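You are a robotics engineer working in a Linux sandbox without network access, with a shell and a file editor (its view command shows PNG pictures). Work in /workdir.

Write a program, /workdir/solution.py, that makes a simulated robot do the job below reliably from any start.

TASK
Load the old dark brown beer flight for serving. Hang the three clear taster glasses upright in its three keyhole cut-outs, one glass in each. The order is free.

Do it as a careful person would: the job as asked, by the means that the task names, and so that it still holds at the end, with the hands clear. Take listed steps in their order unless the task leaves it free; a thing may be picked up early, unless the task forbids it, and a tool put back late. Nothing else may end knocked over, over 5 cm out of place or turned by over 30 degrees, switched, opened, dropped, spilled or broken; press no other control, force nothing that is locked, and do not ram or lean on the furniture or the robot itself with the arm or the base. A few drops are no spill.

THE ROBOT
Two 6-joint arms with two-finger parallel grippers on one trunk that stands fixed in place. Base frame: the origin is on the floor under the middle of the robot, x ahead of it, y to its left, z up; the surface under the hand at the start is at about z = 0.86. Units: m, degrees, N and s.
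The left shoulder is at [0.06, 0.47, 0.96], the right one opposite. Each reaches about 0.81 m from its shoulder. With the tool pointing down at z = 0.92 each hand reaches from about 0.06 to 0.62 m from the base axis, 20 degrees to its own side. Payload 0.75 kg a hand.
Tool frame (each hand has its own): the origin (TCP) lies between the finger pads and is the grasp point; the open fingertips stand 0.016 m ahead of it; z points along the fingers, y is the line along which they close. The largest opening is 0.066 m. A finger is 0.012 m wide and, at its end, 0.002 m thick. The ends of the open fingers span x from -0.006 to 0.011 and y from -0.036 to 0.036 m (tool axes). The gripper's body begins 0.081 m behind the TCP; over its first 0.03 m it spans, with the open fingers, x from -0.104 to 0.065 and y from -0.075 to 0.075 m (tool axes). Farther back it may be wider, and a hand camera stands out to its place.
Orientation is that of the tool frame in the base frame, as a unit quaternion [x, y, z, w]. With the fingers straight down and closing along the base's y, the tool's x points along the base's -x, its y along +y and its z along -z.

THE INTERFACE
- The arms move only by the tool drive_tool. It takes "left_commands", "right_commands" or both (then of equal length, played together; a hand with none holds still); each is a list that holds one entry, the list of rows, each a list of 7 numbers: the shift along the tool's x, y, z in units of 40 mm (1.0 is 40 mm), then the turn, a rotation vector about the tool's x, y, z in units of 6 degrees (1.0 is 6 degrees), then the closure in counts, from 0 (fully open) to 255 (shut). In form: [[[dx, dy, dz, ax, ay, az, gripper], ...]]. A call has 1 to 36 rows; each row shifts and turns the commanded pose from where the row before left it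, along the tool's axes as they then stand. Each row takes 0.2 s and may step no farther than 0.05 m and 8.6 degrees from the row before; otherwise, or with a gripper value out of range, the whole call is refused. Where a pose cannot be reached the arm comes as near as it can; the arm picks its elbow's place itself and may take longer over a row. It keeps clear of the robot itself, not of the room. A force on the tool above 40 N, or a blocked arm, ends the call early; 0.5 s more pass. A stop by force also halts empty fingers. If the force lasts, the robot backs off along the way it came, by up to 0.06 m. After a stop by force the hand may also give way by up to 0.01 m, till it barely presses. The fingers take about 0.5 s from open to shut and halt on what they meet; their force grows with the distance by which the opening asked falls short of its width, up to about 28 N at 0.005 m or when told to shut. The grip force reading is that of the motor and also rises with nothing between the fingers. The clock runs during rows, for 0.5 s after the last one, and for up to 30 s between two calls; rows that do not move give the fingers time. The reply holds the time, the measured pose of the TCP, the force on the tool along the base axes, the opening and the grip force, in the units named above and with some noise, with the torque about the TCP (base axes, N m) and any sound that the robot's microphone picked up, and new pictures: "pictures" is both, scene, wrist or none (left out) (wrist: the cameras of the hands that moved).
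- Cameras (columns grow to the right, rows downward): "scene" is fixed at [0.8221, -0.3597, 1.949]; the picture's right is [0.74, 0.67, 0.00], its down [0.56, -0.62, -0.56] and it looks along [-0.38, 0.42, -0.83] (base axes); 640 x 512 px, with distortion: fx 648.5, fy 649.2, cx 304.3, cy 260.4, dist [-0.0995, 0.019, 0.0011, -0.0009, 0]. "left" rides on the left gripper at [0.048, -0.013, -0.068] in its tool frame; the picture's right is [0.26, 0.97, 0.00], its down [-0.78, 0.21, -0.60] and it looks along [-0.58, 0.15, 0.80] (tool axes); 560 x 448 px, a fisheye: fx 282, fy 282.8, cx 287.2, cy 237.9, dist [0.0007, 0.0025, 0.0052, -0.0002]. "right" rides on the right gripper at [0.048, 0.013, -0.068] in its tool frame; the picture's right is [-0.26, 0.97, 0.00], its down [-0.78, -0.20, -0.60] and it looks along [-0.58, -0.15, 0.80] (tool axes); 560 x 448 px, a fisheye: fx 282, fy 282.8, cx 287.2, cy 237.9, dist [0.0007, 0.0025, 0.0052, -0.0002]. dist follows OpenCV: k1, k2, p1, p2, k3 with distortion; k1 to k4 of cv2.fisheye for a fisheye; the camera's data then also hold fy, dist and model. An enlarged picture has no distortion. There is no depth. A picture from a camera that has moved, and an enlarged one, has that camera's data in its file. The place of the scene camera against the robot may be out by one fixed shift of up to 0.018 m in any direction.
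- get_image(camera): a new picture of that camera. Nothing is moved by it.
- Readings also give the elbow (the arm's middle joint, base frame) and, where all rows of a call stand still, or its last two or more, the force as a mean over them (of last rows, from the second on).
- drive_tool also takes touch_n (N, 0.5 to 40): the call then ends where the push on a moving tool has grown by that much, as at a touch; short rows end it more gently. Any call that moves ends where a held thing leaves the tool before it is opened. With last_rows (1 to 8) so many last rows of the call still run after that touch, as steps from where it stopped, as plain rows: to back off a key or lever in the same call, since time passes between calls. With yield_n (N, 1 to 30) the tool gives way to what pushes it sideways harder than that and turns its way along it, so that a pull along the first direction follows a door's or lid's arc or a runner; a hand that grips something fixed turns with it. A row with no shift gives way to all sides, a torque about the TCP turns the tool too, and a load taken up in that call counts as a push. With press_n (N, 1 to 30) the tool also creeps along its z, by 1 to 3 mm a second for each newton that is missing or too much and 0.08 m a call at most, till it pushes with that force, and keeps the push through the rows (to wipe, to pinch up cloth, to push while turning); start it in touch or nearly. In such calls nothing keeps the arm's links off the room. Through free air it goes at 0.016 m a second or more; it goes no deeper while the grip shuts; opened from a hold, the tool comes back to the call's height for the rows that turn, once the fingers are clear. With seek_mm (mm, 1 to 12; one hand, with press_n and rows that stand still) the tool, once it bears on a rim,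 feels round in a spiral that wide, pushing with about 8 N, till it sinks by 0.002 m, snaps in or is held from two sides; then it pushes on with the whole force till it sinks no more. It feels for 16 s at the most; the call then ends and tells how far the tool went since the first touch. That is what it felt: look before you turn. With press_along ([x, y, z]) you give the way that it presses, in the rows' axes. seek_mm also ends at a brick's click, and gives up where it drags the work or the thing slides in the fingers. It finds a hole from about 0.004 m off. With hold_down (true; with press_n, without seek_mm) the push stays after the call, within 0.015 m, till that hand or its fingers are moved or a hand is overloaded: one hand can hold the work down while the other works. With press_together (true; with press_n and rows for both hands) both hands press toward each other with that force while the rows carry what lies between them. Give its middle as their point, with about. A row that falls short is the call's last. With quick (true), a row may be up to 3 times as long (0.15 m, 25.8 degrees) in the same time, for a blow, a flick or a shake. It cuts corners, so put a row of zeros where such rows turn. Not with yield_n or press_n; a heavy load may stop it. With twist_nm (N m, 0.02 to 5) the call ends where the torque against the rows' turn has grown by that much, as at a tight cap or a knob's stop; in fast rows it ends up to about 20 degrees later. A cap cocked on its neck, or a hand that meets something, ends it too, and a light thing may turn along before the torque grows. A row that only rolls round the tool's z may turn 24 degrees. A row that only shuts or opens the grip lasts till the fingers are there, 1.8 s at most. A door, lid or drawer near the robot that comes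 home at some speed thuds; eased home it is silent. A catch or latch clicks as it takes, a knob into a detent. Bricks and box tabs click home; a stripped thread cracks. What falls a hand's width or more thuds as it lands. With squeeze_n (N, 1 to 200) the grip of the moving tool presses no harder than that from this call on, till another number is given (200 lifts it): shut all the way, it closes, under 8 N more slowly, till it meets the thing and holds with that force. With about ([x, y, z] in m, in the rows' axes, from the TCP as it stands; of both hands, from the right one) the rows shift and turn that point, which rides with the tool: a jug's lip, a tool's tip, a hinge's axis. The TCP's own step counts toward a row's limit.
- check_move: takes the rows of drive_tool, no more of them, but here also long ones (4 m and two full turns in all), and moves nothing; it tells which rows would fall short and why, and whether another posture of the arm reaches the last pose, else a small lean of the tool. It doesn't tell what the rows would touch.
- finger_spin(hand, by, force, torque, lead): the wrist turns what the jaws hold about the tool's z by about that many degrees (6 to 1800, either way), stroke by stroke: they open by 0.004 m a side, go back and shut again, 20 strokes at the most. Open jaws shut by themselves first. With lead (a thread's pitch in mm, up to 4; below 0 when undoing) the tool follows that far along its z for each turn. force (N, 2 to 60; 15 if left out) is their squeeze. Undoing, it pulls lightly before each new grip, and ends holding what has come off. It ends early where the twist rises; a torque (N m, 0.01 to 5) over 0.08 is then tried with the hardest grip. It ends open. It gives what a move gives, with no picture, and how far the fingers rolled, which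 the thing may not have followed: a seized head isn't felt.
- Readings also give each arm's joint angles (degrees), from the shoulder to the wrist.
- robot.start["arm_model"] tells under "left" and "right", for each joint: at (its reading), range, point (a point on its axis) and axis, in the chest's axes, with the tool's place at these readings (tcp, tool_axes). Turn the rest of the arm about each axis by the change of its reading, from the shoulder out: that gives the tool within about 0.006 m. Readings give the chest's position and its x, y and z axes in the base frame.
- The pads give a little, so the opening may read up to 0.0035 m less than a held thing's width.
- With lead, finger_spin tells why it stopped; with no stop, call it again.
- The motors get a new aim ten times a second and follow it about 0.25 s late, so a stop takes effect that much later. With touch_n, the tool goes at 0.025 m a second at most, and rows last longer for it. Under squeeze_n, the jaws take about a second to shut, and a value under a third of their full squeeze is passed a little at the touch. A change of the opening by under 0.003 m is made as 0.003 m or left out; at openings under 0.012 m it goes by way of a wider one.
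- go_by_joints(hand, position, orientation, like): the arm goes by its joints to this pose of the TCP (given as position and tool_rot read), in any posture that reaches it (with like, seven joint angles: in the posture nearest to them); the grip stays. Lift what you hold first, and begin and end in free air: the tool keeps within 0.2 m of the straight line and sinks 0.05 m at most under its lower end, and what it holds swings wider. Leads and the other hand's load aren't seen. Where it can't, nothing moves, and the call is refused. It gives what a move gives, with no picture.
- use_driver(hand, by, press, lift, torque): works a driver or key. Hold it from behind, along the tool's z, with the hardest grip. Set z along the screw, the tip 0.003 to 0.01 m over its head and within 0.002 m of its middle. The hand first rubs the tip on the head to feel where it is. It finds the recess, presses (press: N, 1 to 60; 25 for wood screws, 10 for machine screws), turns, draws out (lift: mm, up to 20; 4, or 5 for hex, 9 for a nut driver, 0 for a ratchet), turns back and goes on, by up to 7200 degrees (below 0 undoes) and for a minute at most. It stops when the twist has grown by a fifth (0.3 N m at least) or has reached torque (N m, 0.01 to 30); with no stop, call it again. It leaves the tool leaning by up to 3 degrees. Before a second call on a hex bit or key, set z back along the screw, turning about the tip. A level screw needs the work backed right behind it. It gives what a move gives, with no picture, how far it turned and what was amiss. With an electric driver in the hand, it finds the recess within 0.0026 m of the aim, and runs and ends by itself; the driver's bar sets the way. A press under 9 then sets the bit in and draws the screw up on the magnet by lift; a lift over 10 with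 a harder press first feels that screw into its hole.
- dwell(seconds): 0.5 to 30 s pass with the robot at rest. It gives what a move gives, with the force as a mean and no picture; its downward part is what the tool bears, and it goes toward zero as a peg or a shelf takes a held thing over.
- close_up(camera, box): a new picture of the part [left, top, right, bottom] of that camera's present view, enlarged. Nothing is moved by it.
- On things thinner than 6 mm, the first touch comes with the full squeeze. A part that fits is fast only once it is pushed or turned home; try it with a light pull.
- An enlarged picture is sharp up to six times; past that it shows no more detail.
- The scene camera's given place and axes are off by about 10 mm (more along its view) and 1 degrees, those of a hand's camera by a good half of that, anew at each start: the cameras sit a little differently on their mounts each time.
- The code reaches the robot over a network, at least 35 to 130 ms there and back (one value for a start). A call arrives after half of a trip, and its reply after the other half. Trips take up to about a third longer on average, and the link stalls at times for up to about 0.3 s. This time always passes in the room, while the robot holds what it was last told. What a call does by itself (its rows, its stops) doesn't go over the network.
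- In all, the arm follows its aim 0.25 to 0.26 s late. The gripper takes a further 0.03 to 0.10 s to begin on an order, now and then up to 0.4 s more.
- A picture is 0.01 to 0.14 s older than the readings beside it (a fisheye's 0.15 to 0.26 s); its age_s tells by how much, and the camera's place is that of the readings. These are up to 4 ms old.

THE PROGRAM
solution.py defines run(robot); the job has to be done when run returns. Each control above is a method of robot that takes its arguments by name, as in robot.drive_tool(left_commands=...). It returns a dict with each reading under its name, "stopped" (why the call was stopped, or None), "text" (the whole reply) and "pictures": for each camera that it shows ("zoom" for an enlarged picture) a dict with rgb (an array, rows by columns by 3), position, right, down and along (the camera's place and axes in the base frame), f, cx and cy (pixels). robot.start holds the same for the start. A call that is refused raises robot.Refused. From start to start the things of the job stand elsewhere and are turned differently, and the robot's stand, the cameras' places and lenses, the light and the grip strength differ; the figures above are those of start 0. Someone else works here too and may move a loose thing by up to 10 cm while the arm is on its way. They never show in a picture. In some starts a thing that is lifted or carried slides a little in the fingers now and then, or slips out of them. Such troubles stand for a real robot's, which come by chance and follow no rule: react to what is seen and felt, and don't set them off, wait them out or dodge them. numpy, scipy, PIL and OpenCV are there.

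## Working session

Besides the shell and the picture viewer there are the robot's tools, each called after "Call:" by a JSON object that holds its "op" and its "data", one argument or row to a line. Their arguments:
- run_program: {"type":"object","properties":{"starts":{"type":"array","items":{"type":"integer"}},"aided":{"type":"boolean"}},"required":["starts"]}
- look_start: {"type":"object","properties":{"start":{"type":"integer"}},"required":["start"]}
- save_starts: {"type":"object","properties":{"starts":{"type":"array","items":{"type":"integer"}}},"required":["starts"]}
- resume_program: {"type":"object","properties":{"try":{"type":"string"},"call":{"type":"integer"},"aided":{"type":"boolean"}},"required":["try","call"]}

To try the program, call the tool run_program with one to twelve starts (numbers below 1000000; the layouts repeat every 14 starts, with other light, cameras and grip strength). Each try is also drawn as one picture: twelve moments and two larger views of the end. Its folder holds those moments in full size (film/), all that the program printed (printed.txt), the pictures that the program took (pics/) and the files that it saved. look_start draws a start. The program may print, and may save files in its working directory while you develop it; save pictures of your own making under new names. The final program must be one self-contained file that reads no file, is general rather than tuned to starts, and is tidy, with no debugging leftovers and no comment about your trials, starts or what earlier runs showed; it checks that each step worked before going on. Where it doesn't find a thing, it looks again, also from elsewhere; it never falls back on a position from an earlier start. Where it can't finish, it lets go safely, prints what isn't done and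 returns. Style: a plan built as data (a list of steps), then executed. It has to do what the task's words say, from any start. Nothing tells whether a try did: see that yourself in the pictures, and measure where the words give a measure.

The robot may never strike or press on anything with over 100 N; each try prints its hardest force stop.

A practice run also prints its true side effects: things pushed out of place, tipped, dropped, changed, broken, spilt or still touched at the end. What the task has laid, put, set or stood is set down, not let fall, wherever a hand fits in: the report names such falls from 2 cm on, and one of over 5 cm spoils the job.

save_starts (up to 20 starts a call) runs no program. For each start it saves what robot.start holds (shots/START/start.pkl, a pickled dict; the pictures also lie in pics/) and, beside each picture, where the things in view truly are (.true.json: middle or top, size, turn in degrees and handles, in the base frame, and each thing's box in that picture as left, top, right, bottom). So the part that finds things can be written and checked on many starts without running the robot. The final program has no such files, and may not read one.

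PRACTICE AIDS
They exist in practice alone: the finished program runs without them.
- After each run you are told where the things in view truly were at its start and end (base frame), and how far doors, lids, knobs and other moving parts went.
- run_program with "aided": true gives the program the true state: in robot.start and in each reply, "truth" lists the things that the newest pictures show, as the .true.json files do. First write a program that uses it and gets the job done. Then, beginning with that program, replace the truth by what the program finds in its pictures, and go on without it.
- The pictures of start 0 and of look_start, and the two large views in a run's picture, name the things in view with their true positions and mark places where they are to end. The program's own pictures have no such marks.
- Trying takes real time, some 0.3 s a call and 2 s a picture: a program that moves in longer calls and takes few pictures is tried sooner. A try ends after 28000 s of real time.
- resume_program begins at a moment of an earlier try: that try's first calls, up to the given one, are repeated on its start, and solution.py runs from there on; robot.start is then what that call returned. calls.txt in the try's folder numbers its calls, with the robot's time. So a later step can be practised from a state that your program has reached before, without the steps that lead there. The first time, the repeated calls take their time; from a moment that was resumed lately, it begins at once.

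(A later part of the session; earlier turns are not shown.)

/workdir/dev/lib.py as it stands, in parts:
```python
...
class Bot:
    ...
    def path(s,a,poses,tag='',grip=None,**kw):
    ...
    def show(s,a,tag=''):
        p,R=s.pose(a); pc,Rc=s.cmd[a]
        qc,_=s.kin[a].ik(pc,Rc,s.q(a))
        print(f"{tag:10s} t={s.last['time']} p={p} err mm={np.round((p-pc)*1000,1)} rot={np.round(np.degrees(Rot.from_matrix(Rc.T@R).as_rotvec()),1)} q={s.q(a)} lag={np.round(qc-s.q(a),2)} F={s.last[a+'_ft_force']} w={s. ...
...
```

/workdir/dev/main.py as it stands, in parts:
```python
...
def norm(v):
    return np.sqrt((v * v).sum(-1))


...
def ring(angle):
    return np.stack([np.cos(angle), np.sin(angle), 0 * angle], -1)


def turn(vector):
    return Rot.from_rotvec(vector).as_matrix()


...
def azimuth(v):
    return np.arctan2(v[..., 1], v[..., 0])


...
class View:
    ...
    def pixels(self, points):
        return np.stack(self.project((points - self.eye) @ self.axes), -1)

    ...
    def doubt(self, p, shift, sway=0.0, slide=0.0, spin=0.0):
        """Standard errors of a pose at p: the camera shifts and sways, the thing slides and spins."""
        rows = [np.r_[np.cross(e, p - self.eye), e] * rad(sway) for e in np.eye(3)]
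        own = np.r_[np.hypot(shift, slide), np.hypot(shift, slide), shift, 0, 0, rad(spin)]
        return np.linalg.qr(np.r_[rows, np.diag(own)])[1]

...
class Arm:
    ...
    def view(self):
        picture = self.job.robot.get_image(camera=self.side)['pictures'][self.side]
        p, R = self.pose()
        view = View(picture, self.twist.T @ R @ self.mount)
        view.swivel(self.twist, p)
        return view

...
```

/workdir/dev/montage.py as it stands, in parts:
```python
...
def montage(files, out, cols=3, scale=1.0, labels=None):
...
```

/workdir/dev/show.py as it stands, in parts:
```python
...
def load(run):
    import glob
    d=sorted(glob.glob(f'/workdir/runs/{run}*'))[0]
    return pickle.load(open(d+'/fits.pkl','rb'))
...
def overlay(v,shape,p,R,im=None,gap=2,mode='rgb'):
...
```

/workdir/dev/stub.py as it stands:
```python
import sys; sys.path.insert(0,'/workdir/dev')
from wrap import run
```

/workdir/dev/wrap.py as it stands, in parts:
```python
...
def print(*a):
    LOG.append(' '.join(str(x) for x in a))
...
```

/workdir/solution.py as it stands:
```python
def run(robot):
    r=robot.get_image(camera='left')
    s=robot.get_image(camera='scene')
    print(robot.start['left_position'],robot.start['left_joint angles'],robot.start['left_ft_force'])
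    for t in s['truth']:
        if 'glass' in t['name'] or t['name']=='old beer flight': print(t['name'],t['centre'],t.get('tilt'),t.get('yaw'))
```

```bash
cd /workdir && cp dev/stub.py solution.py && cat > dev/aim.py <<'EOF'
import sys,glob,pickle,re; sys.path.insert(0,'/workdir/dev')
import numpy as np, main as M, show
np.set_printoptions(precision=1,suppress=True,linewidth=200)
def truth(f):
    fl=[t for t in f['truth'] if t['name']=='old beer flight']
    return fl[0] if fl else None
out=[]
for d in sorted(sum((glob.glob(f'runs/{p}*/fits.pkl') for p in sys.argv[1:]),[])):
    F=pickle.load(open(d,'rb')); fl=None
    for i,f in enumerate(F):
        fl=truth(f) or fl
        if f['who']=='see_flight' and f['up']=='hang': last=f
        if f['up']=='lower' and F[i-1]['up']!='lower':
            g=F[i-1]; v=show.view(g)
            # the flight as believed: last see_flight, corrected
            s,p,R=last['fit']; tcp=np.array(last['state'][('left' if np.linalg.norm(np.array(last['state']['left_position'])-last['eye'])<0.15 else 'right')+'_position'])
            R0=last['R']; p0=tcp+R0@R.T@(p-tcp)
            gs,gp,gR=g['fit']
            Rt=M.turn(np.radians(fl['yaw']+90)*M.UP); pt=np.r_[fl['centre'][:2],0.969]+Rt@[-0.031,0,0]
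            c=gp+0.0525*gR[:,2]
            T=min([t for t in g['truth'] if t['name']=='taster glass'],key=lambda t:np.linalg.norm(t['centre']-c))
            true_rel=np.array(T['centre'])-pt
            hole=int(round(true_rel[1]/0.09))
            e0=(c-p0)-true_rel
            res=[]
            for slide in (0.002,):
                fit=v.fit(M.FLIGHT,p0,R0,v.doubt(p0,0.002,0.4,0.001,0.2))
                h=np.array([0,0.09*hole,0])
                e1=(c-(fit.p+fit.R@h))-(true_rel-Rt@h)
                res.append((fit.score,e1))
            print(d.split('/')[1],g['n'],'hole',hole,'true off',(true_rel-Rt@h)*1000,'tilt',T['tilt'],'err old',e0*1000,'new %.2f'%res[0][0],res[0][1]*1000)
            out.append(np.r_[e0,res[0][1]])
out=np.array(out)*1000; print(out.mean(0),out.std(0))
EOF
python dev/aim.py 012 013 015
```

```text
012_start11 60 hole 0 true off [-3.  2. 62.] tilt 1 err old [ 0.7 -0.1 -3.3] new 0.34 [-0.2  2.4  1.2]
012_start11 137 hole 1 true off [-3.  2. 66.] tilt 2 err old [-0.9 -2.2 -3.4] new 0.22 [-1.4 -2.   1.6]
012_start11 202 hole -1 true off [-8.6  7.5 62. ] tilt 4 err old [ 8.9 -4.   5.3] new 0.19 [ 0.5  4.8 -4.8]
012_start11 275 hole -1 true off [-7.6  3.5 65. ] tilt 0 err old [ 5.  -2.  -2.1] new 0.23 [ 5.7 -1.3 -0.1]
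012_start4 83 hole 0 true off [-2. -1. 54.] tilt 0 err old [ 3.2 -1.8  5.4] new 0.30 [2.  0.9 1.6]
012_start4 150 hole 1 true off [-2.  1. 55.] tilt 1 err old [ 4.6 -2.5  6.5] new 0.19 [ 1.2 -1.   2.4]
012_start4 217 hole -1 true off [-4.  0. 54.] tilt 0 err old [1.9 1.  4.2] new 0.26 [ 2.2 -1.5  1.4]
012_start5 62 hole 0 true off [-2.  0. 59.] tilt 1 err old [ 0.6 -0.   1.3] new 0.23 [0.4 0.7 1.5]
012_start5 182 hole -1 true off [-3.  2. 59.] tilt 0 err old [ 2.5 -0.5  0.6] new 0.12 [-0.7 -0.6  1.7]
012_start5 235 hole 1 true off [ 1.  1. 59.] tilt 1 err old [-1.7 -1.2  0. ] new 0.20 [-1.1 -1.5  2. ]
012_start6 71 hole 0 true off [-2.   3.5 60. ] tilt 1 err old [2.6 2.5 3.4] new 0.32 [-1.5  3.  -0.2]
012_start6 143 hole 1 true off [-5.4  0.6 53. ] tilt 0 err old [ 7.1  5.1 -2.6] new 0.21 [ 3.1  4.8 -0.2]
012_start6 203 hole -1 true off [-0.6  5.5 66. ] tilt 1 err old [ 4.6 -4.1 -1.1] new 0.20 [-6.2  3.2 -1.1]
012_start7 124 hole 0 true off [-2. -4. 62.] tilt 1 err old [ 0.7  1.5 -1. ] new 0.26 [-2.2 -0.4  0.3]
012_start7 187 hole -1 true off [-3. -3. 53.] tilt 1 err old [1.9 1.6 5.3] new 0.16 [ 1.8 -2.   3.5]
012_start7 253 hole 1 true off [-4. -5. 60.] tilt 1 err old [5.1 1.4 3.4] new 0.25 [ 1.7 -1.4 -0.5]
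012_start8 61 hole -1 true off [ 1.  3. 61.] tilt 1 err old [-0.8 -5.  -2.7] new 0.13 [ 1.3 -3.6  1.8]
012_start8 117 hole 0 true off [-1.  1. 62.] tilt 1 err old [ 0.1 -3.3 -1.4] new 0.21 [-2.5 -1.6  1.3]
012_start8 177 hole 1 true off [-1.  2. 64.] tilt 1 err old [-2.6 -4.9 -0.1] new 0.17 [-0.7 -3.5  0.4]
013_start0 65 hole 0 true off [-1.  0. 54.] tilt 0 err old [-0.   1.7  0.6] new 0.27 [0.4 1.7 1.6]
013_start0 208 hole 1 true off [-3. -2. 61.] tilt 1 err old [ 3.6  1.9 -0. ] new 0.16 [2.7 0.8 0.5]
013_start0 320 hole -1 true off [ 0. -2. 58.] tilt 1 err old [-0.1  2.2  1.5] new 0.25 [0.7 2.3 2.3]
013_start1 125 hole -1 true off [-3.  1. 60.] tilt 1 err old [ 2.1 -0.7  0.6] new 0.19 [ 0.5 -0.5  2.6]
013_start1 232 hole 0 true off [-1. -4. 70.] tilt 1 err old [-0.2  3.5 -0.2] new 0.25 [1.6 2.1 0.5]
013_start1 293 hole 1 true off [-4. -1. 66.] tilt 1 err old [ 3.   1.3 -1.3] new 0.24 [ 2.6 -0.3  1.4]
013_start10 78 hole 0 true off [-3.  0. 60.] tilt 1 err old [1.5 1.1 3.1] new 0.32 [-1.2  0.4  1.9]
013_start10 134 hole 1 true off [-3. -1. 59.] tilt 1 err old [3.4 1.2 1.6] new 0.20 [ 0.8 -0.1 -0. ]
013_start10 195 hole -1 true off [-1. -0. 60.] tilt 1 err old [0.6 1.1 1.5] new 0.18 [1.9 1.8 1.9]
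013_start11 61 hole 0 true off [-1.  0. 61.] tilt 1 err old [ 0.6 -0.1 -0.7] new 0.30 [0.8 0.4 0.6]
013_start11 134 hole -1 true off [-6.  3. 56.] tilt 2 err old [ 4.3 -2.4  3.2] new 0.23 [ 2.2  0.7 -1.4]
013_start11 198 hole 1 true off [-3.  0. 60.] tilt 1 err old [ 3.3  0.5 -0.2] new 0.22 [ 3.1 -0.  -0. ]
013_start12 80 hole 0 true off [-3.  0. 57.] tilt 1 err old [1.9 1.  0.2] new 0.25 [ 0.3 -0.   0.4]
013_start12 138 hole 1 true off [-2. -2. 58.] tilt 1 err old [2.6 1.6 0.7] new 0.19 [ 1.2 -1.2  1.6]
013_start12 199 hole -1 true off [-3. -1. 59.] tilt 1 err old [2.  0.8 0.8] new 0.24 [0.6 0.4 1.5]
013_start13 113 hole 0 true off [-1.  0. 58.] tilt 0 err old [ 0.2 -0.2  2.1] new 0.34 [-0.7  1.9  1.9]
013_start13 173 hole 1 true off [-1.6 -0.5 60. ] tilt 2 err old [-0.3 -0.8  0.1] new 0.20 [-2.4 -1.2  2.1]
013_start13 233 hole -1 true off [-2.4  0.4 56. ] tilt 1 err old [ 3.2 -1.4  3.3] new 0.18 [ 0.3 -1.4  0.6]
013_start2 63 hole 0 true off [-3. -2. 58.] tilt 1 err old [2.5 1.6 1.5] new 0.27 [-1.1  1.9  1.2]
013_start2 114 hole -1 true off [-3.  1. 57.] tilt 1 err old [ 2.  -0.2  3.1] new 0.30 [-1.6  1.4  2.4]
013_start2 185 hole 1 true off [-3. -4. 60.] tilt 1 err old [3.1 3.2 0.1] new 0.13 [0.2 0.8 0.7]
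013_start3 75 hole -1 true off [ 1.  2. 58.] tilt 1 err old [ 1.5 -2.5  3.2] new 0.14 [-0.9  0.3  1.6]
013_start3 146 hole 0 true off [-3.  0. 57.] tilt 0 err old [2.7 0.1 2.1] new 0.26 [1.6 1.7 1.2]
013_start3 222 hole 1 true off [-4.  0. 60.] tilt 0 err old [ 2.  -0.   1.1] new 0.21 [ 1.7  1.2 -0.4]
013_start6 64 hole 0 true off [-6. -1. 55.] tilt 1 err old [6.1 0.6 4.1] new 0.32 [0.7 2.1 2.3]
013_start6 144 hole -1 true off [-3.  4. 64.] tilt 2 err old [ 4.1 -4.1  1.3] new 0.29 [ 0.9 -0.   1.9]
013_start6 203 hole 1 true off [-5.  1. 57.] tilt 0 err old [5.3 0.3 4.4] new 0.24 [5.4 0.4 1.5]
013_start9 58 hole -1 true off [-1.  1. 58.] tilt 0 err old [ 1.9 -1.1  2.4] new 0.15 [ 0.4 -0.7  2.5]
013_start9 117 hole 0 true off [-3.  1. 59.] tilt 1 err old [ 1.7 -0.8  0.3] new 0.27 [-0.7  0.5  1. ]
013_start9 175 hole 1 true off [-3.  1. 59.] tilt 0 err old [ 1.2 -0.6  0.1] new 0.21 [ 2.1 -0.   0.6]
015_start1002 64 hole -1 true off [-1.  5. 62.] tilt 2 err old [ 2.3 -5.2  0.5] new 0.14 [ 2.  -2.9  1.7]
015_start1002 129 hole 0 true off [-0.   3.5 60. ] tilt 1 err old [-1.1 -3.8  0. ] new 0.22 [ 0.1 -1.   1.5]
015_start1002 209 hole 1 true off [-1.6  1.5 61. ] tilt 1 err old [ 0.  -1.9 -1.3] new 0.19 [ 2.9 -0.2  0.3]
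[ 2.1 -0.4  1.1  0.6  0.2  1. ] [2.2 2.3 2.3 2.  1.8 1.3]
```

```bash
cd /workdir && cat > dev/aim2.py <<'EOF'
import sys,glob,pickle,re; sys.path.insert(0,'/workdir/dev')
import numpy as np, main as M, show, cv2
np.set_printoptions(precision=1,suppress=True,linewidth=200)
def truth(f):
    fl=[t for t in f['truth'] if t['name']=='old beer flight']
    return fl[0] if fl else None
def cases(prefixes):
    for d in sorted(sum((glob.glob(f'runs/{p}*/fits.pkl') for p in prefixes),[])):
        F=pickle.load(open(d,'rb')); fl=None
        for i,f in enumerate(F):
            fl=truth(f) or fl
            if f['who']=='see_flight' and f['up']=='hang': last=f; lastg=F[i-1]
            if f['up']=='lower' and F[i-1]['up']!='lower':
                g=F[i-1]
                s,p,R=last['fit']; tcp=np.array(last['state'][('left' if np.linalg.norm(np.array(last['state']['left_position'])-last['eye'])<0.15 else 'right')+'_position'])
                R0=last['R']; p0=tcp+R0@R.T@(p-tcp)
                gs,gp,gR=g['fit']
                Rt=M.turn(np.radians(fl['yaw']+90)*M.UP); pt=np.r_[fl['centre'][:2],0.969]+Rt@[-0.031,0,0]
                c=gp+0.0525*gR[:,2]
                T=min([t for t in g['truth'] if t['name']=='taster glass'],key=lambda t:np.linalg.norm(t['centre']-c))
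                true_rel=np.array(T['centre'])-pt
                hole=int(round(true_rel[1]/0.09)); h=np.array([0,0.09*hole,0])
                yield dict(name=d.split('/')[1],g=g,p0=p0,R0=R0,c=c,h=h,true=true_rel-Rt@h,last=last,lastg=lastg,pt=pt,Rt=Rt)
def mask(v,gp,gR,grow=0.001):
    z=np.linspace(0,0.105,12)[:,None,None]
    pts=(0.021+grow+0.118*z)*M.ring(np.linspace(0,6.283,24))[None]+z*M.UP
    uv=v.pixels(pts.reshape(-1,3)@gR.T+gp).astype(np.int32)
    m=np.zeros(v.layers['green'].shape,np.uint8); cv2.fillConvexPoly(m,cv2.convexHull(uv),1)
    return m>0
if __name__=='__main__':
    C=list(cases(sys.argv[1:])); pickle.dump(C,open('/tmp/cases.pkl','wb'))
    ims=[];lab=[]
    for k in C:
        if (k['name'],k['g']['n']) in (('012_start6',143),('012_start8',61),('012_start8',177),('012_start11',275),('013_start6',203),('015_start1002',64)):
            g=k['g']; v=show.view(g)
            fit=v.fit(M.FLIGHT,k['p0'],k['R0'],v.doubt(k['p0'],0.002,0.4,0.001,0.2))
            im=show.overlay(v,M.FLIGHT,fit.p,fit.R); im=show.overlay(v,M.GLASS,*g['fit'][1:],im=im)
            ims.append(im); lab.append(k['name']+str(g['n']))
    show.montage(ims,'/tmp/m.png',3,1.0,lab)
EOF
python dev/aim2.py 012 013 015
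```

```text
(no output)
```

View /tmp/m.png

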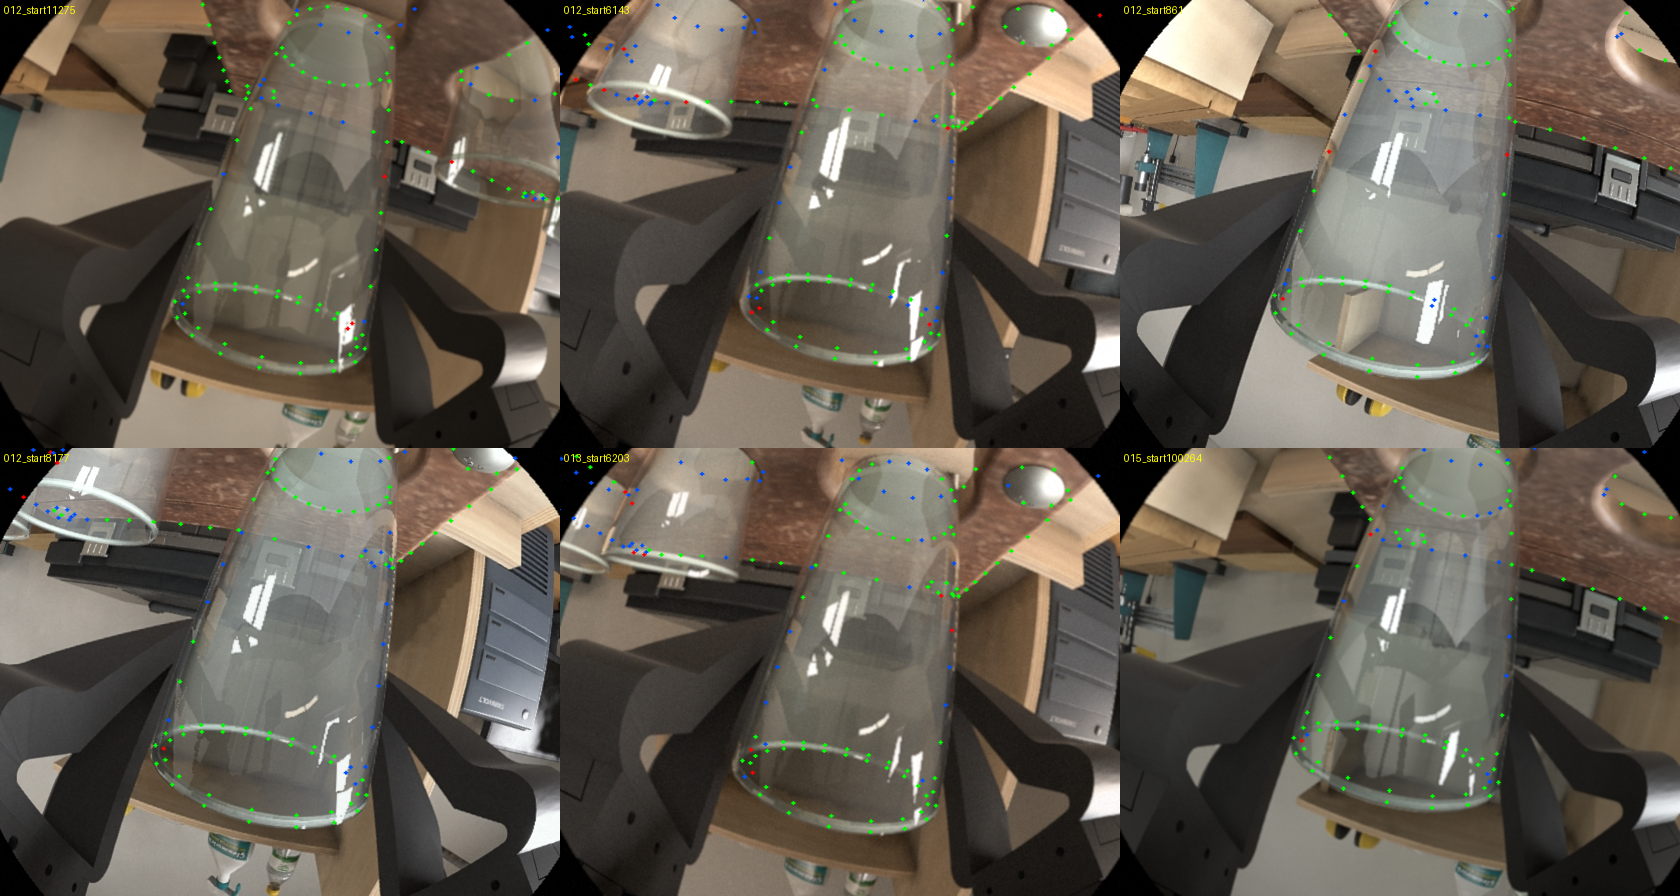

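```bash
cd /workdir && sed -n 44,68p runs/015_start1002/log.txt | cut -c1-220; echo; grep -n "STEP lower" runs/012_start11/log.txt; awk '/STEP lower left #202|STEP lower right #202/{c=14} c-->0' runs/012_start11/log.txt | cut -c1-220; echo;  awk '/STEP lower .* #203/{c=10} c-->0' runs/012_start6/log.txt | cut -c1-220
```

```text
  #54 t=109.4 check_load/see_load rGlass s=0.52 d=[-1.3 -0.2  0.2] tilt=[0.8 0.4] E=[ 9.  3. -0.] true=[0.47, 0.024, 1.042] 2 w=[0.0583, 0.066]
  #54 t=109.4 hang/see_flight Flight s=0.36 d=[ 12.1 -15.1   4.5] tilt=[-2.7 -0.8] E=[8.2 8.4 4.5] true=[0.633, 0.1] -90.0
     move left calls=1 miss=[-0.1  0.5 -0.6] w=0.0583 J=[-48.7, 42.9, 58.5] F=[-13.1, 15.7, -3.3]
  #56 t=112.6 check_load/see_load rGlass s=0.53 d=[-0.6 -0.7 -0.9] tilt=[-0.4  0.4] E=[ 6.9  1.8 -0.7] true=[0.514, 0.014, 1.034] 1 w=[0.0583, 0.066]
  #56 t=112.6 hang/see_flight Flight s=0.32 d=[-0.4 -3.  -0.3] tilt=[0.  0.2] E=[ 3.1  4.2 -3. ] true=[0.633, 0.1] -90.0
     move left calls=6 miss=[-0.4  0.3  2.5] w=0.0583 J=[-34.8, 46.2, 39.9] F=[-6.4, 7.8, 0.4]
  #64 t=123.8 check_load/see_load rGlass s=0.54 d=[ 0.6 -0.4 -0.5] tilt=[-0.7  0.8] E=[ 5.9 -0.2 -2.3] true=[0.6, 0.015, 1.031] 2 w=[0.0583, 0.066]
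STEP lower left #64
     move left calls=6 miss=[-1.7 -0.8 -1.3] w=0.0583 J=[-40.1, 39.8, 47.3] F=[-8.8, 7.8, -1.1]
  #71 t=132.5 lower/see_load rGlass s=0.53 d=[-0.6  0.6  0.5] tilt=[0.  0.4] E=[ 5.5  0.2 -1.1] true=[0.599, 0.014, 0.989] 2 w=[0.0583, 0.066]
     move left calls=1 miss=[-1.6 -1.7  0.2] w=0.0583 J=[-44.2, 36.0, 52.4] F=[2.7, -4.7, 7.5]
  #73 t=135.6 lower/see_load rGlass s=0.59 d=[ 0.1  0.  -0.4] tilt=[-0.3  0.5] E=[ 6.   0.9 -1. ] true=[0.599, 0.012, 0.961] 2 w=[0.0583, 0.066]
  #75 t=137.7 let_go/see_load rGlass s=0.56 d=[-1.  -3.6  4.4] tilt=[-0.4  0.3] E=[ 6.   0.8 -0.7] true=[0.599, 0.012, 0.961] 2 w=[0.066, 0.066]
     move left calls=1 miss=[-0.7 -0.2  0.5] w=0.066 J=[-44.0, 36.8, 52.3] F=[-15.4, 18.9, -1.6]
     move left calls=1 miss=[-1.4 -0.1 -3. ] w=0.066 J=[-53.7, 33.7, 64.4] F=[16.4, -18.5, -2.6]
  #78 t=142.6 let_go/see_glass rGlass s=0.45 d=[1.1 1.6 0.1] tilt=[-0.1  0.7] E=[ 7.3  2.7 -0.7] true=[0.599, 0.012, 0.961] 2
  #81 t=148.1 inspect/see_flight Flight s=0.64 d=[-2.7  9.5 -2.8] tilt=[ 0.4 -0.7] E=[ 1.9 11.9 -5.6] true=[0.631, 0.102] -91.0
  #81 t=148.1 hang/inspect rGlass s=0.46 d=[ 1.1 -3.2  0.4] tilt=[-1.4  1.5] E=[ 5.6  8.9 -4.4] true=[0.599, 0.012, 0.961] 2
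  #84 t=159.2 survey/find_flight Flight s=0.69 d=[-3.5  5.3 -1.7] tilt=[-0.1  0.1]
  #84 t=159.2 survey/find_flight Flight s=0.55 d=[  7.8 -60.1 -23.2] tilt=[1.3 0.7]
  #85 t=159.2 survey/hangs Glass s=0.25 d=[  9.7 -24.3  -6.2] tilt=[-6.5 17.1] E=[  0.8 194.7  -9. ] true=[0.599, 0.012, 0.961] 2
  #86 t=159.2 survey/hangs Glass s=0.19 d=[ 20.1 -11.3  -4.9] tilt=[-22.3   7.5] E=[ -2.8 108.8  -9.6] true=[0.599, 0.012, 0.961] 2
  #87 t=159.2 survey/hangs Glass s=0.64 d=[ 0.4 -0.8 -1.8] tilt=[-0.8  0.8] E=[-2.4 23.1 -1.8] true=[0.599, 0.012, 0.961] 2
  #88 t=159.2 survey/find_glasses Glass s=0.90 d=[ 0.8  2.5 -2.4] tilt=[ 0.  -0.2] E=[-2.2 16.3 -2.9] true=[0.338, 0.076, 0.913] 0
  #89 t=159.2 survey/find_glasses Glass s=0.83 d=[ 2.9  1.2 -2.2] tilt=[-0.1 -0.3] E=[ 0.8 19.  -2.7] true=[0.382, -0.083, 0.913] 0

53:STEP lower left #60
118:STEP lower left #137
169:STEP lower right #202
225:STEP lower left #275
STEP lower right #202
     move right calls=6 miss=[ 0.6 -2.4 10.5] w=0.0547 J=[-55.7, 28.1, 53.2] F=[-7.9, -17.9, 9.0]
  #209 t=365.6 lower/see_load rGlass s=0.54 d=[-8.   3.6 13.6] tilt=[-2.4  0.1] E=[-14.5  16.8   8.2] true=[0.599, 0.066, 1.019] 6 w=[0.066, 0.0547]
#210 Looking again, because the right arm fell short.
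  #211 t=369.8 clear_hands/see_load rGlass s=0.50 d=[-6.2 -0.1  9.9] tilt=[-3.   2.1] E=[-16.4  18.6   6.2] true=[0.6, 0.069, 1.02] 4 w=[0.066, 0.052]
STEP stand right #214
  #216 t=379.0 stand/see_load rGlass s=0.44 d=[ 0.5 -0.3 -0.4] tilt=[-0.   0.5] E=[-20.   18.8  -4.4] true=[0.413, -0.097, 1.062] 7 w=[0.066, 0.052]
  #218 t=382.2 stand/see_load rGlass s=0.40 d=[-0.9  0.9  0.7] tilt=[ 0.7 -0.3] E=[-20.4  17.6  -7. ] true=[0.414, -0.097, 0.983] 7 w=[0.066, 0.052]
  #220 t=384.8 stand/see_load rGlass s=0.34 d=[-0.9 -1.3  2.1] tilt=[1.4 1.7] E=[-21.1  16.3  -6.7] true=[0.415, -0.096, 0.935] 7 w=[0.066, 0.052]
     move right calls=1 miss=[ 0.2 -0.8 -2.8] w=0.052 J=[-145.3, 49.4, 156.9] F=[1.5, 1.4, 6.1]
  #223 t=389.1 let_go/see_load rGlass s=0.31 d=[ 1.9  1.9 -3.4] tilt=[-0.9  5. ] E=[-20.9  16.3  -8.4] true=[0.416, -0.09, 0.913] 1 w=[0.066, 0.066]
     move right calls=6 miss=[-0.5 -0.7 -2.2] w=0.066 J=[-143.5, 50.0, 156.2] F=[-4.7, -7.4, 6.5]
     move right calls=1 miss=[ 0.4 -0.5  0.4] w=0.066 J=[-141.1, 54.5, 157.6] F=[6.8, 10.1, -10.1]
  #231 t=399.7 let_go/see_glass rGlass s=0.25 d=[17.2 18.4 -5.1] tilt=[-6.4  1.1] E=[ -8.7  31.1 -13.6] true=[0.416, -0.09, 0.913] 0

STEP lower right #203
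     move right calls=1 miss=[ 0.9 -0.4  0.2] w=0.0592 J=[-41.5, 30.3, 46.9] F=[2.6, 4.3, 6.0]
  #205 t=342.4 lower/see_load rGlass s=0.57 d=[-1.4  0.1  0.4] tilt=[-1.6  2.1] E=[-4.8 12.7  4.9] true=[0.603, -0.044, 0.996] 1 w=[0.066, 0.0592]
     move right calls=1 miss=[-0.4  0.5  2.4] w=0.0588 J=[-49.2, 26.3, 55.2] F=[-4.9, -4.0, 4.3]
  #207 t=345.6 lower/see_load rGlass s=0.53 d=[-3.3 -1.1 -0.5] tilt=[-1.2  2.1] E=[-5.1 13.4  3.8] true=[0.602, -0.046, 0.97] 2 w=[0.066, 0.0588]
  #209 t=347.9 let_go/see_load rGlass s=0.53 d=[-1.5 -1.2 -5.6] tilt=[-0.3  2.6] E=[-5.2 13.6  5.1] true=[0.601, -0.047, 0.962] 1 w=[0.066, 0.066]
     move right calls=3 miss=[-0.7  0.3 -0.7] w=0.066 J=[-51.4, 25.4, 57.6] F=[0.9, 3.5, 4.5]
     move right calls=1 miss=[-3.3  3.   1.9] w=0.066 J=[-63.4, 24.2, 71.6] F=[14.3, 16.9, -2.8]
  #214 t=355.7 let_go/see_glass rGlass s=0.43 d=[1.2 7.3 1. ] tilt=[0.6 2.4] E=[-3.2 20.7  6.1] true=[0.601, -0.047, 0.962] 1
  #217 t=361.7 inspect/see_flight Flight s=0.55 d=[ 7.3 -5.2 -0.7] tilt=[-3.  2.] E=[-1.1  9.   4.7] true=[0.631, 0.044] -89.0
```

```bash
cd /workdir && cat > dev/aim3.py <<'EOF'
import sys,pickle; sys.path.insert(0,'/workdir/dev')
import numpy as np, main as M, show, cv2
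from aim2 import mask
np.set_printoptions(precision=1,suppress=True,linewidth=200)
C=pickle.load(open('/tmp/cases.pkl','rb'))
def masked(v,gp,gR,gaps=(12,8,5,3,2)):
    m=mask(v,gp,gR)
    for gap in gaps:
        L=cv2.GaussianBlur(v.layers['green'],(0,0),0.6*gap); L[m]=np.nan; v.layers['green',gap]=L
def err(k,g,fit,fl_truth=None):
    gs,gp,gR=g['fit']; c=gp+0.0525*gR[:,2]
    T=min([t for t in g['truth'] if t['name']=='taster glass'],key=lambda t:np.linalg.norm(t['centre']-c))
    return (c-(fit.p+fit.R@k['h']))-(np.array(T['centre'])-k['pt']-k['Rt']@k['h'])
res={}
for k in C:
    for msk in (0,1):
        g=k['lastg']; f=k['last']; v=show.view(g)
        if msk: masked(v,*g['fit'][1:])
        fit=v.fit(M.FLIGHT,f['p'],f['R'],f['doubt'])
        side='left' if np.linalg.norm(np.array(f['state']['left_position'])-f['eye'])<0.15 else 'right'
        tcp=np.array(f['state'][side+'_position']); rot=f['R']@fit.R.T
        # error after levelling
        gs,gp,gR=g['fit']; g2=dict(g,fit=(gs,tcp+rot@(gp-tcp),rot@gR)); fit2=M.Fit(fit.score,tcp+rot@(fit.p-tcp),f['R'])
        res.setdefault(('far',msk),[]).append(np.r_[err(k,g2,fit2)*1000,fit.score])
        g=k['g']; v=show.view(g)
        if msk: masked(v,*g['fit'][1:])
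        for name,d in (('near',(0.002,0.4,0.001,0.2)),('near-t',(0.002,0.1,0.001,0.05)),('near-r',(0.002,0.8,0.001,0.3))):
            fit=v.fit(M.FLIGHT,k['p0'],k['R0'],v.doubt(k['p0'],*d),scales=(0.7,1,1))
            res.setdefault((name,msk),[]).append(np.r_[err(k,g,fit)*1000,fit.score])
    res.setdefault('old',[]).append(np.r_[err(k,k['g'],M.Fit(0,k['p0'],k['R0']))*1000,0])
for n,r in res.items():
    r=np.array(r); print(n,r[:,:3].mean(0),r[:,:3].std(0),'max',np.sort(np.hypot(r[:,0],r[:,1]))[-4:],'score %.2f %.2f'%(r[:,3].min(),r[:,3].mean()))
pickle.dump(res,open('/tmp/res.pkl','wb'))
EOF
time python dev/aim3.py
```

```text
('far', 0) [ 2.  -0.2  0.9] [1.6 1.8 1.9] max [5.4 5.5 5.7 5.8] score 0.24 0.45
('near', 0) [1.  0.2 0.8] [1.9 1.6 1.4] max [4.4 5.4 6.1 6.8] score 0.10 0.21
('near-t', 0) [0.9 0.1 0.9] [2.1 1.7 1.4] max [4.8 5.4 6.4 6.8] score 0.08 0.20
('near-r', 0) [0.9 0.1 0.9] [2.  1.7 1.4] max [5.3 5.7 6.  6.1] score 0.12 0.22
('far', 1) [ 2.2 -0.3  0.9] [1.6 2.  2. ] max [5.6 5.7 6.  6. ] score 0.16 0.37
('near', 1) [1.  0.1 0.9] [2.2 1.9 1.5] max [6.1 6.4 6.8 7.3] score 0.06 0.18
('near-t', 1) [0.9 0.1 0.8] [2.2 1.9 1.5] max [5.6 6.  6.4 7.2] score 0.05 0.17
('near-r', 1) [0.7 0.2 0.9] [2.2 1.7 1.6] max [5.6 5.9 6.3 6.8] score 0.07 0.19
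old [ 2.  -0.4  0.9] [2.1 2.3 2.5] max [5.6 6.1 6.8 9.4] score 0.00 0.00
real	3m49.354s
user	3m41.914s
sys	0m8.943s
```

```bash
cd /workdir && cat > /tmp/a.py <<'EOF'
import pickle,numpy as np
np.set_printoptions(precision=1,suppress=True,linewidth=200)
res=pickle.load(open('/tmp/res.pkl','rb')); o=np.array(res['old'])[:,:3]; n=np.array(res['near',0])[:,:3]; f=np.array(res['far',0])[:,:3]
for w in (0,0.3,0.5,0.7,1):
    r=(1-w)*o+w*n; m=r.mean(0); print(w,m,r.std(0),np.sort(np.hypot(*(r-m)[:,:2].T))[-5:])
print(np.corrcoef(o[:,0],n[:,0])[0,1],np.corrcoef(o[:,1],n[:,1])[0,1],(o-f).std(0))
C=pickle.load(open('/tmp/cases.pkl','rb'))
for k,a,b,c in zip(C,o,n,f):
    g=k['g']; side='left' if np.linalg.norm(np.array(g['state']['left_position'])-g['eye'])<0.15 else 'right'
    import sys; sys.path.insert(0,'dev'); import main as M
    R=M.Rot.from_quat(g['state'][side+'_tool_rot']).as_matrix(); h=M.azimuth(R[:,2]); Z=M.turn(h*M.UP)
    print(k['name'],side,round(np.degrees(h)),k['h'][1],'far',c@Z,'old',a@Z,'near',b@Z)
EOF
python /tmp/a.py
```

```text
0 [ 2.  -0.4  0.9] [2.1 2.3 2.5] [5.1 5.1 5.7 5.7 8.2]
0.3 [ 1.7 -0.2  0.9] [1.9 2.  2. ] [4.4 4.7 4.7 5.  7.3]
0.5 [ 1.5 -0.1  0.8] [1.9 1.8 1.8] [4.3 4.6 4.6 4.8 6.7]
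0.7 [ 1.3 -0.   0.8] [1.8 1.7 1.6] [4.2 4.3 4.6 5.3 6.2]
1 [1.  0.2 0.8] [1.9 1.6 1.4] [3.9 4.4 5.  5.4 6. ]
0.7650651596865833 0.571454696418576 [1.3 1.2 1.5]
012_start11 left -10 0.0 far [ 2.  -0.7 -1. ] old [ 0.7 -0.  -3.3] near [0.6 1.7 0.2]
012_start11 left -8 0.09 far [ 2.6  0.2 -1.2] old [ 1.7 -1.9 -2.6] near [-1.  -2.4  0.1]
012_start11 right 29 -0.09 far [-1.9 -2.3 -5.5] old [-2.2 -4.5 -3.6] near [ 0.1  0.2 -4.6]
012_start11 left -5 -0.09 far [ 5.4 -1.3 -3.5] old [ 5.4 -1.6 -4.4] near [ 6.5 -2.1 -2.4]
012_start4 left -21 0.0 far [3.3 2.4 4.2] old [ 3.6 -0.5  5.4] near [1.9 2.5 1.4]
012_start4 left -16 0.09 far [ 4.3 -0.7  4.1] old [ 4.7 -1.2  4.9] near [ 1.3 -1.   2.7]
012_start4 right 21 -0.09 far [ 5.1 -1.8  3.4] old [ 4.4 -0.7  4.6] near [ 2.9 -2.8  1.2]
012_start5 left -13 0.0 far [1.5 0.8 1. ] old [0.6 0.1 1.3] near [0.2 0.8 1.4]
012_start5 left -7 -0.09 far [2.  0.1 0.7] old [ 2.6 -0.2  0.3] near [ 2.8 -0.5  0.4]
012_start5 left -6 0.09 far [-0.8 -1.2  0.6] old [-1.1 -1.3  0.9] near [-1.1 -1.6  2.1]
012_start6 left -19 0.0 far [-0.1  1.6  2.2] old [1.6 3.2 3.4] near [-1.   2.4 -0.3]
012_start6 left -12 0.09 far [3.7 4.4 1.5] old [6.4 6.9 4.3] near [2.5 5.5 0.2]
012_start6 right 23 -0.09 far [-3.8 -2.5 -3.4] old [-3.5 -3.4 -4.1] near [-2.3  3.6 -3.2]
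012_start7 left -11 0.0 far [ 0.7  0.9 -1.1] old [ 0.4  1.7 -1. ] near [-1.5 -0.1  0.5]
012_start7 right 22 -0.09 far [ 5.5 -1.2  5.2] old [ 5.3 -0.5  7.1] near [ 1.7 -1.3  4. ]
012_start7 left -5 0.09 far [ 2.2  1.9 -1. ] old [ 3.5  1.8 -0.9] near [ 2.4 -0.9 -0.7]
012_start8 left -24 -0.09 far [ 0.3 -2.9 -0.2] old [ 0.8 -5.2 -1.1] near [ 1.8 -3.1  1.6]
012_start8 left -11 0.0 far [ 0.9 -2.2  1. ] old [ 0.7 -3.2 -1.4] near [-2.2 -2.1  1.3]
012_start8 left -5 0.09 far [ 1.7 -2.5 -1.2] old [-0.1 -4.9 -3.7] near [ 1.2 -3.  -1. ]
013_start0 left -10 0.0 far [0.9 2.5 1.6] old [-0.4  1.7  0.6] near [-0.2  1.7  1.5]
013_start0 left 3 0.09 far [3.5 3.  1. ] old [ 3.   1.7 -0. ] near [2.4 0.4 0.8]
013_start0 right 23 -0.09 far [1.1 2.6 1.3] old [1.3 1.8 1.5] near [0.  2.7 1.9]
013_start1 left -19 -0.09 far [3.3 0.6 1.9] old [2.7 0.2 0.6] near [2.  0.3 1.6]
013_start1 left -10 0.0 far [1.3 4.1 1.1] old [-0.8  3.5 -0.2] near [0.3 2.6 0.8]
013_start1 left -9 0.09 far [ 3.2  1.8 -0.3] old [ 2.9  1.8 -1.3] near [3.3 1.  0.4]
013_start10 left -16 0.0 far [2.4 1.  1.3] old [1.1 1.5 3.1] near [-0.4  0.5  1.9]
013_start10 left -9 0.09 far [3.8 1.9 1.5] old [2.9 1.7 1.6] near [ 1.1  0.2 -0.4]
013_start10 right 23 -0.09 far [0.9 0.3 1. ] old [1.2 0.7 1.5] near [2.  1.2 2.6]
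013_start11 left -14 0.0 far [2.4 1.2 0.9] old [ 0.6  0.  -0.7] near [0.5 0.1 0.9]
013_start11 right 28 -0.09 far [ 1.8  0.1 -0.3] old [ 3.1 -4.4  3.2] near [ 1.7  0.3 -0.5]
013_start11 left -5 0.09 far [2.5 2.1 1.9] old [ 2.5  0.8 -0.2] near [2.1 0.1 0.2]
013_start12 left -22 0.0 far [1.6 0.5 1.1] old [1.4 1.7 0.2] near [ 0.5 -1.1  0.5]
013_start12 left -15 0.09 far [0.9 1.8 1.1] old [1.3 2.  0.7] near [ 2.5 -0.9  1.3]
013_start12 right 22 -0.09 far [ 2.5 -0.7  0.7] old [ 3.1 -0.4  0.8] near [0.6 0.1 1.4]
013_start13 left -13 0.0 far [ 1.8 -0.2  2.1] old [ 0.2 -0.2  2.1] near [-1.   1.5  2. ]
013_start13 left -5 0.09 far [ 1.1 -1.1  0.9] old [ 0.3 -0.8  0.1] near [-0.6 -0.9  1.5]
013_start13 right 21 -0.09 far [ 0.1 -2.4  0.3] old [ 1.6 -2.   3.3] near [ 0.3 -1.8  0.8]
013_start2 left -21 0.0 far [1.7 1.6 1. ] old [1.7 2.4 1.5] near [-0.2  1.5  0.3]
013_start2 right 23 -0.09 far [ 1.5 -0.9  1.8] old [ 2.3 -1.2  3.1] near [-0.2  1.6  2.2]
013_start2 left -14 0.09 far [ 2.   3.1 -0.8] old [1.5 3.6 0.1] near [ 2.5  2.4 -0.4]
013_start3 left -27 -0.09 far [ 0.9 -2.2  3.6] old [ 0.3 -2.7  3.2] near [-1.3 -0.6  1.6]
013_start3 left -13 0.0 far [ 2.9 -0.1  0.8] old [2.6 0.8 2.1] near [-0.3  2.   1.2]
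013_start3 left -5 0.09 far [ 3.   0.1 -0.4] old [3.9 0.3 1.1] near [ 2.2  1.1 -0.1]
013_start6 left -18 0.0 far [3.7 0.3 2.6] old [5.6 2.4 4.1] near [3.  3.2 1.8]
013_start6 right 24 -0.09 far [ 0.1 -2.6  1.6] old [ 0.7 -4.7  1.3] near [ 1.3 -0.2  2.3]
013_start6 left -13 0.09 far [ 2.7 -0.2  0.8] old [6.6 1.7 4.4] near [5.1 1.7 1.4]
013_start9 left -16 -0.09 far [ 1.5 -2.5  2.1] old [ 0.6 -1.   2.4] near [ 0.4 -0.3  2.3]
013_start9 left -14 0.0 far [ 2.9 -0.5  2.5] old [ 1.8 -0.4  0.3] near [-0.1  0.4  0.9]
013_start9 left -6 0.09 far [ 2.9 -0.9  0.8] old [ 2.6 -0.4  0.1] near [2.  0.2 0.3]
015_start1002 left -18 -0.09 far [ 2.3 -2.5  2.1] old [ 2.  -4.9  0.5] near [ 0.2 -2.4  1.6]
015_start1002 left -17 0.0 far [ 1.7 -1.2  1.8] old [ 0.1 -3.9  0. ] near [ 0.1 -1.1  1.4]
015_start1002 left -8 0.09 far [3.3 0.5 0.2] old [ 2.4 -1.6 -1.3] near [2.4 0.  0.4]
```

```bash
cd /workdir && cat > dev/tilts.py <<'EOF'
import sys,glob,pickle,re; sys.path.insert(0,'/workdir/dev')
import numpy as np
np.set_printoptions(precision=1,suppress=True,linewidth=200)
E=[]
for d in sorted(sum((glob.glob(f'runs/{p}*/fits.pkl') for p in sys.argv[1:]),[])):
    F=pickle.load(open(d,'rb')); hist={}; fl=None
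    for f in F:
        for t in f['truth']:
            if t['name']=='old beer flight': fl=t['centre']
        if f['shape'] not in('NearGlass',): 
            key=None
        else: key=f['up'][:6]+'/'+f['who'][-5:]
        c=f['fit'][1]+0.0525*f['fit'][2][:,2]
        for t in f['truth']:
            if t['name']=='taster glass' and 0.95<t['centre'][2]<0.975 and fl and abs(t['centre'][0]-fl[0]+0.031)<0.02:
                h=hist.setdefault(round((t['centre'][1]-fl[1])/0.09),[])
                if key and np.linalg.norm(c-t['centre'])<0.045 and f['up'] in('let_go','hang','lower','check'):
                    a=np.degrees(f['fit'][2][:2,2]); h.append(f"{key}:{t['tilt']}~{np.hypot(*a):.0f}({f['fit'][0]:.2f})")
                    if key=='let_go/glass': E.append((t['tilt'],np.hypot(*a)))
                elif not h or not re.search(rf":{t['tilt']}(~|$)",h[-1]): h.append(f"#{f['n']}:{t['tilt']}")
    for k,h in hist.items():
        if any(int(x)>=3 for x in re.findall(r'[:~](\d+)',' '.join(h))): print(d.split('/')[1],k,*h)
E=np.array(E); print(len(E),(E[:,1]-E[:,0]).mean(),(E[:,1]-E[:,0]).std())
EOF
python dev/tilts.py 012 013 015
```

```text
012_start11 -1 lower/_load:2~3(0.61) let_go/_load:1~1(0.56) let_go/glass:1~1(0.54) hang/spect:1~1(0.57)
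012_start4 0 lower/_load:1~2(0.57) lower/_load:1~1(0.62) let_go/_load:1~1(0.57) let_go/glass:1~2(0.51) hang/spect:1~3(0.52)
012_start4 -1 lower/_load:1~1(0.61) lower/_load:1~1(0.61) let_go/_load:0~3(0.53) let_go/glass:0~2(0.44) hang/spect:0~2(0.52)
012_start5 -1 lower/_load:1~1(0.57) let_go/_load:2~1(0.52) let_go/glass:2~3(0.49) hang/spect:2~2(0.65)
012_start6 0 lower/_load:1~4(0.55) lower/_load:1~4(0.57) let_go/_load:1~5(0.51) let_go/glass:5~7(0.44) hang/spect:5~8(0.53) #147:4
012_start6 1 lower/_load:2~5(0.56) lower/_load:1~5(0.56) let_go/_load:4~6(0.52) let_go/glass:4~8(0.42) hang/spect:4~17(0.49)
012_start6 -1 lower/_load:2~2(0.53) let_go/_load:1~3(0.53) let_go/glass:1~3(0.43) hang/spect:1~4(0.43)
012_start7 0 lower/_load:1~3(0.61) lower/_load:1~2(0.63) let_go/_load:1~3(0.56) let_go/glass:1~2(0.48) hang/spect:1~4(0.62)
012_start7 -1 lower/_load:1~4(0.57) lower/_load:2~2(0.58) let_go/_load:1~5(0.56) let_go/glass:5~8(0.43) hang/spect:5~7(0.53) #260:6
012_start7 1 lower/_load:4~5(0.53) let_go/_load:17~17(0.55) let_go/glass:8~9(0.48) hang/spect:8~7(0.63)
012_start8 0 lower/_load:1~2(0.60) lower/_load:0~2(0.59) let_go/_load:1~2(0.58) let_go/glass:2~2(0.52) hang/spect:2~2(0.49) #184:4
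012_start8 1 lower/_load:1~2(0.61) let_go/_load:2~1(0.53) let_go/glass:2~1(0.49) hang/spect:2~3(0.60)
013_start1 0 lower/_load:1~0(0.64) let_go/_load:1~0(0.62) let_go/glass:1~0(0.52) hang/spect:1~3(0.59)
013_start1 1 lower/_load:1~1(0.64) let_go/_load:2~4(0.58) let_go/glass:2~3(0.43) hang/spect:2~5(0.52)
013_start10 0 lower/_load:1~1(0.63) let_go/_load:1~0(0.62) let_go/glass:1~2(0.47) hang/spect:1~3(0.49) #138:0
013_start11 -1 lower/_load:1~0(0.49) let_go/_load:1~1(0.44) let_go/glass:1~3(0.34) hang/spect:1~2(0.48)
013_start12 0 lower/_load:1~0(0.63) let_go/_load:0~2(0.55) let_go/glass:0~3(0.48) hang/spect:0~2(0.59)
013_start13 0 lower/_load:1~1(0.63) let_go/_load:0~0(0.63) let_go/glass:7~5(0.49) hang/spect:7~8(0.65) #238:5
013_start2 0 lower/_load:0~0(0.56) let_go/_load:2~2(0.53) let_go/glass:2~2(0.38) hang/spect:2~3(0.43)
013_start2 -1 lower/_load:0~0(0.58) let_go/_load:0~0(0.53) let_go/glass:3~0(0.42) hang/spect:3~3(0.46) #189:2
013_start3 -1 lower/_load:1~0(0.49) lower/_load:0~1(0.51) let_go/_load:0~1(0.46) let_go/glass:0~0(0.48) hang/spect:0~4(0.28)
013_start3 1 lower/_load:0~1(0.58) let_go/_load:0~1(0.60) let_go/glass:2~1(0.51) hang/spect:2~4(0.55)
013_start6 0 lower/_load:1~2(0.56) lower/_load:0~1(0.58) let_go/_load:1~0(0.55) let_go/glass:10~4(0.40) hang/spect:10~11(0.45)
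013_start6 -1 lower/_load:1~0(0.58) let_go/_load:2~0(0.52) let_go/glass:2~2(0.44) hang/spect:2~3(0.47)
013_start6 1 lower/_load:1~0(0.59) let_go/_load:2~3(0.57) let_go/glass:1~1(0.45) hang/spect:1~2(0.53)
013_start9 -1 lower/_load:1~0(0.55) let_go/_load:1~1(0.56) let_go/glass:6~4(0.47) hang/spect:6~5(0.41) #123:5
013_start9 1 lower/_load:1~0(0.61) lower/_load:1~0(0.62) let_go/_load:3~4(0.54) let_go/glass:3~3(0.45) hang/spect:3~3(0.56)
015_start1002 0 lower/_load:3~2(0.56) lower/_load:2~2(0.56) let_go/_load:2~2(0.56) let_go/glass:2~2(0.49) hang/spect:2~4(0.43)
51 0.28804599301065054 1.4323275848841128
```

```bash
cd /workdir && cat > dev/tilts2.py <<'EOF'
import sys,glob,pickle,re; sys.path.insert(0,'/workdir/dev')
import numpy as np, main as M, show
np.set_printoptions(precision=1,suppress=True,linewidth=200)
E=[]
for d in sorted(sum((glob.glob(f'runs/{p}*/fits.pkl') for p in sys.argv[1:]),[])):
    F=pickle.load(open(d,'rb'))
    for f in F:
        if f['up']=='let_go' and f['who']=='see_glass':
            c=f['fit'][1]+0.0525*f['fit'][2][:,2]
            t=min([t for t in f['truth'] if t['name']=='taster glass'],key=lambda t:np.linalg.norm(t['centre']-c))
            v=show.view(f); fit=v.fit(M.NEAR_GLASS,f['p'],f['R'],M.IN_KEYHOLE)
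            a=np.degrees(np.hypot(*fit.R[:2,2])); b=np.degrees(np.hypot(*f['fit'][2][:2,2]))
            E.append((t['tilt'],a,b,fit.score,f['fit'][0]))
            if max(t['tilt'],a)>3.4 or fit.score<0.4 or t['centre'][2]<0.95: print(d.split('/')[1],f['n'],t['centre'][2],t['tilt'],'new %.1f %.2f old %.1f %.2f'%(a,fit.score,b,f['fit'][0]),np.degrees(fit.R[:2,2]),(fit.p-f['p'])*1000)
E=np.array(E); print(len(E),(E[:,1]-E[:,0]).mean(),(E[:,1]-E[:,0]).std(),E[:,3].min())
EOF
python dev/tilts2.py 012 013 015
```

```text
012_start11 68 0.961 0 new 7.5 0.39 old 1.1 0.47 [-7.3  1.7] [ 8.9 -0.5 -2.8]
012_start11 231 0.913 0 new 9.1 0.34 old 6.5 0.25 [1.9 9. ] [-2.5 -0.7 -1.4]
012_start11 287 0.961 1 new 6.6 0.46 old 0.9 0.54 [-6.6  0.8] [ 6.6  1.4 -2.2]
012_start4 231 0.963 0 new 3.6 0.45 old 2.4 0.44 [ 3.6 -0.6] [-0.7 -1.4 -1.4]
012_start5 127 0.913 0 new 1.3 0.42 old 1.2 0.42 [-0.2  1.3] [ 0.1 -1.3 -1. ]
012_start6 88 0.963 5 new 7.8 0.42 old 7.1 0.44 [-6.2  4.7] [ 3.3  0.1 -0.7]
012_start6 157 0.961 4 new 7.3 0.41 old 7.5 0.42 [6.2 3.8] [-0.8  0.4 -1.3]
012_start7 74 0.913 0 new 3.3 0.39 old 2.9 0.51 [-0.7 -3.2] [-4.8  2.4 -0.7]
012_start7 208 0.964 5 new 9.4 0.49 old 7.8 0.43 [ 8.8 -3.4] [-4.  -1.3 -2.1]
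012_start7 272 0.961 8 new 17.9 0.28 old 9.0 0.48 [-17.9  -0.2] [18.7 -2.4 -1.9]
013_start0 147 0.913 0 new 0.6 0.52 old 0.7 0.52 [0.3 0.5] [-1.4 -0.7  1.1]
013_start0 268 0.913 0 new 0.7 0.48 old 0.3 0.45 [0.7 0.1] [-2.2  0.5  0.4]
013_start1 75 0.913 0 new 1.0 0.65 old 0.9 0.63 [-0.7 -0.7] [ 1.5 -0.2  0.4]
013_start1 135 0.96 1 new 4.6 0.45 old 0.4 0.51 [-4.3  1.5] [ 5.7 -1.1 -3.5]
013_start1 185 0.913 0 new 1.4 0.57 old 1.4 0.56 [ 1. -1.] [-0.6  0.4 -0.5]
013_start1 242 0.963 1 new 5.5 0.46 old 0.2 0.52 [-5.3  1.5] [ 5.  -1.7 -3.3]
013_start1 309 0.963 2 new 3.8 0.38 old 2.6 0.43 [ 3.5 -1.6] [-1.3  1.  -1.2]
013_start10 205 0.96 1 new 1.2 0.38 old 1.2 0.40 [-1.2  0.3] [-1.   0.  -0.8]
013_start11 147 0.963 1 new 4.4 0.32 old 2.9 0.34 [3.9 2. ] [-4.5 -0.2 -5.1]
013_start12 210 0.96 1 new 7.9 0.38 old 1.5 0.45 [-7.8  1. ] [ 7.6 -1.5 -4. ]
013_start13 64 0.913 0 new 0.6 0.52 old 0.1 0.56 [-0.3 -0.4] [4.1 2.8 0.9]
013_start13 126 0.962 7 new 6.2 0.52 old 5.5 0.49 [-5.4  3.1] [ 4.9 -1.4  1. ]
013_start2 71 0.962 2 new 2.1 0.38 old 2.0 0.38 [2.  0.6] [-2.  -0.7 -2.4]
013_start2 194 0.959 0 new 6.4 0.39 old 2.3 0.45 [-5.8  2.9] [ 8.6 -2.5 -5.4]
013_start6 75 0.963 10 new 11.5 0.47 old 4.3 0.40 [11.4 -1.5] [-11.8   1.6  -2.2]
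013_start9 67 0.962 6 new 5.4 0.47 old 4.4 0.47 [-5.4 -0.3] [ 5.8  0.5 -0.3]
013_start9 186 0.96 3 new 3.6 0.45 old 3.5 0.45 [ 3.2 -1.7] [-0.4  0.7 -1.1]
015_start1002 225 0.963 1 new 1.1 0.33 old 0.9 0.35 [ 1.1 -0.3] [-0.9  0.4 -0.1]
59 1.5083507807223653 2.506322739365313 0.27522045373916626
```

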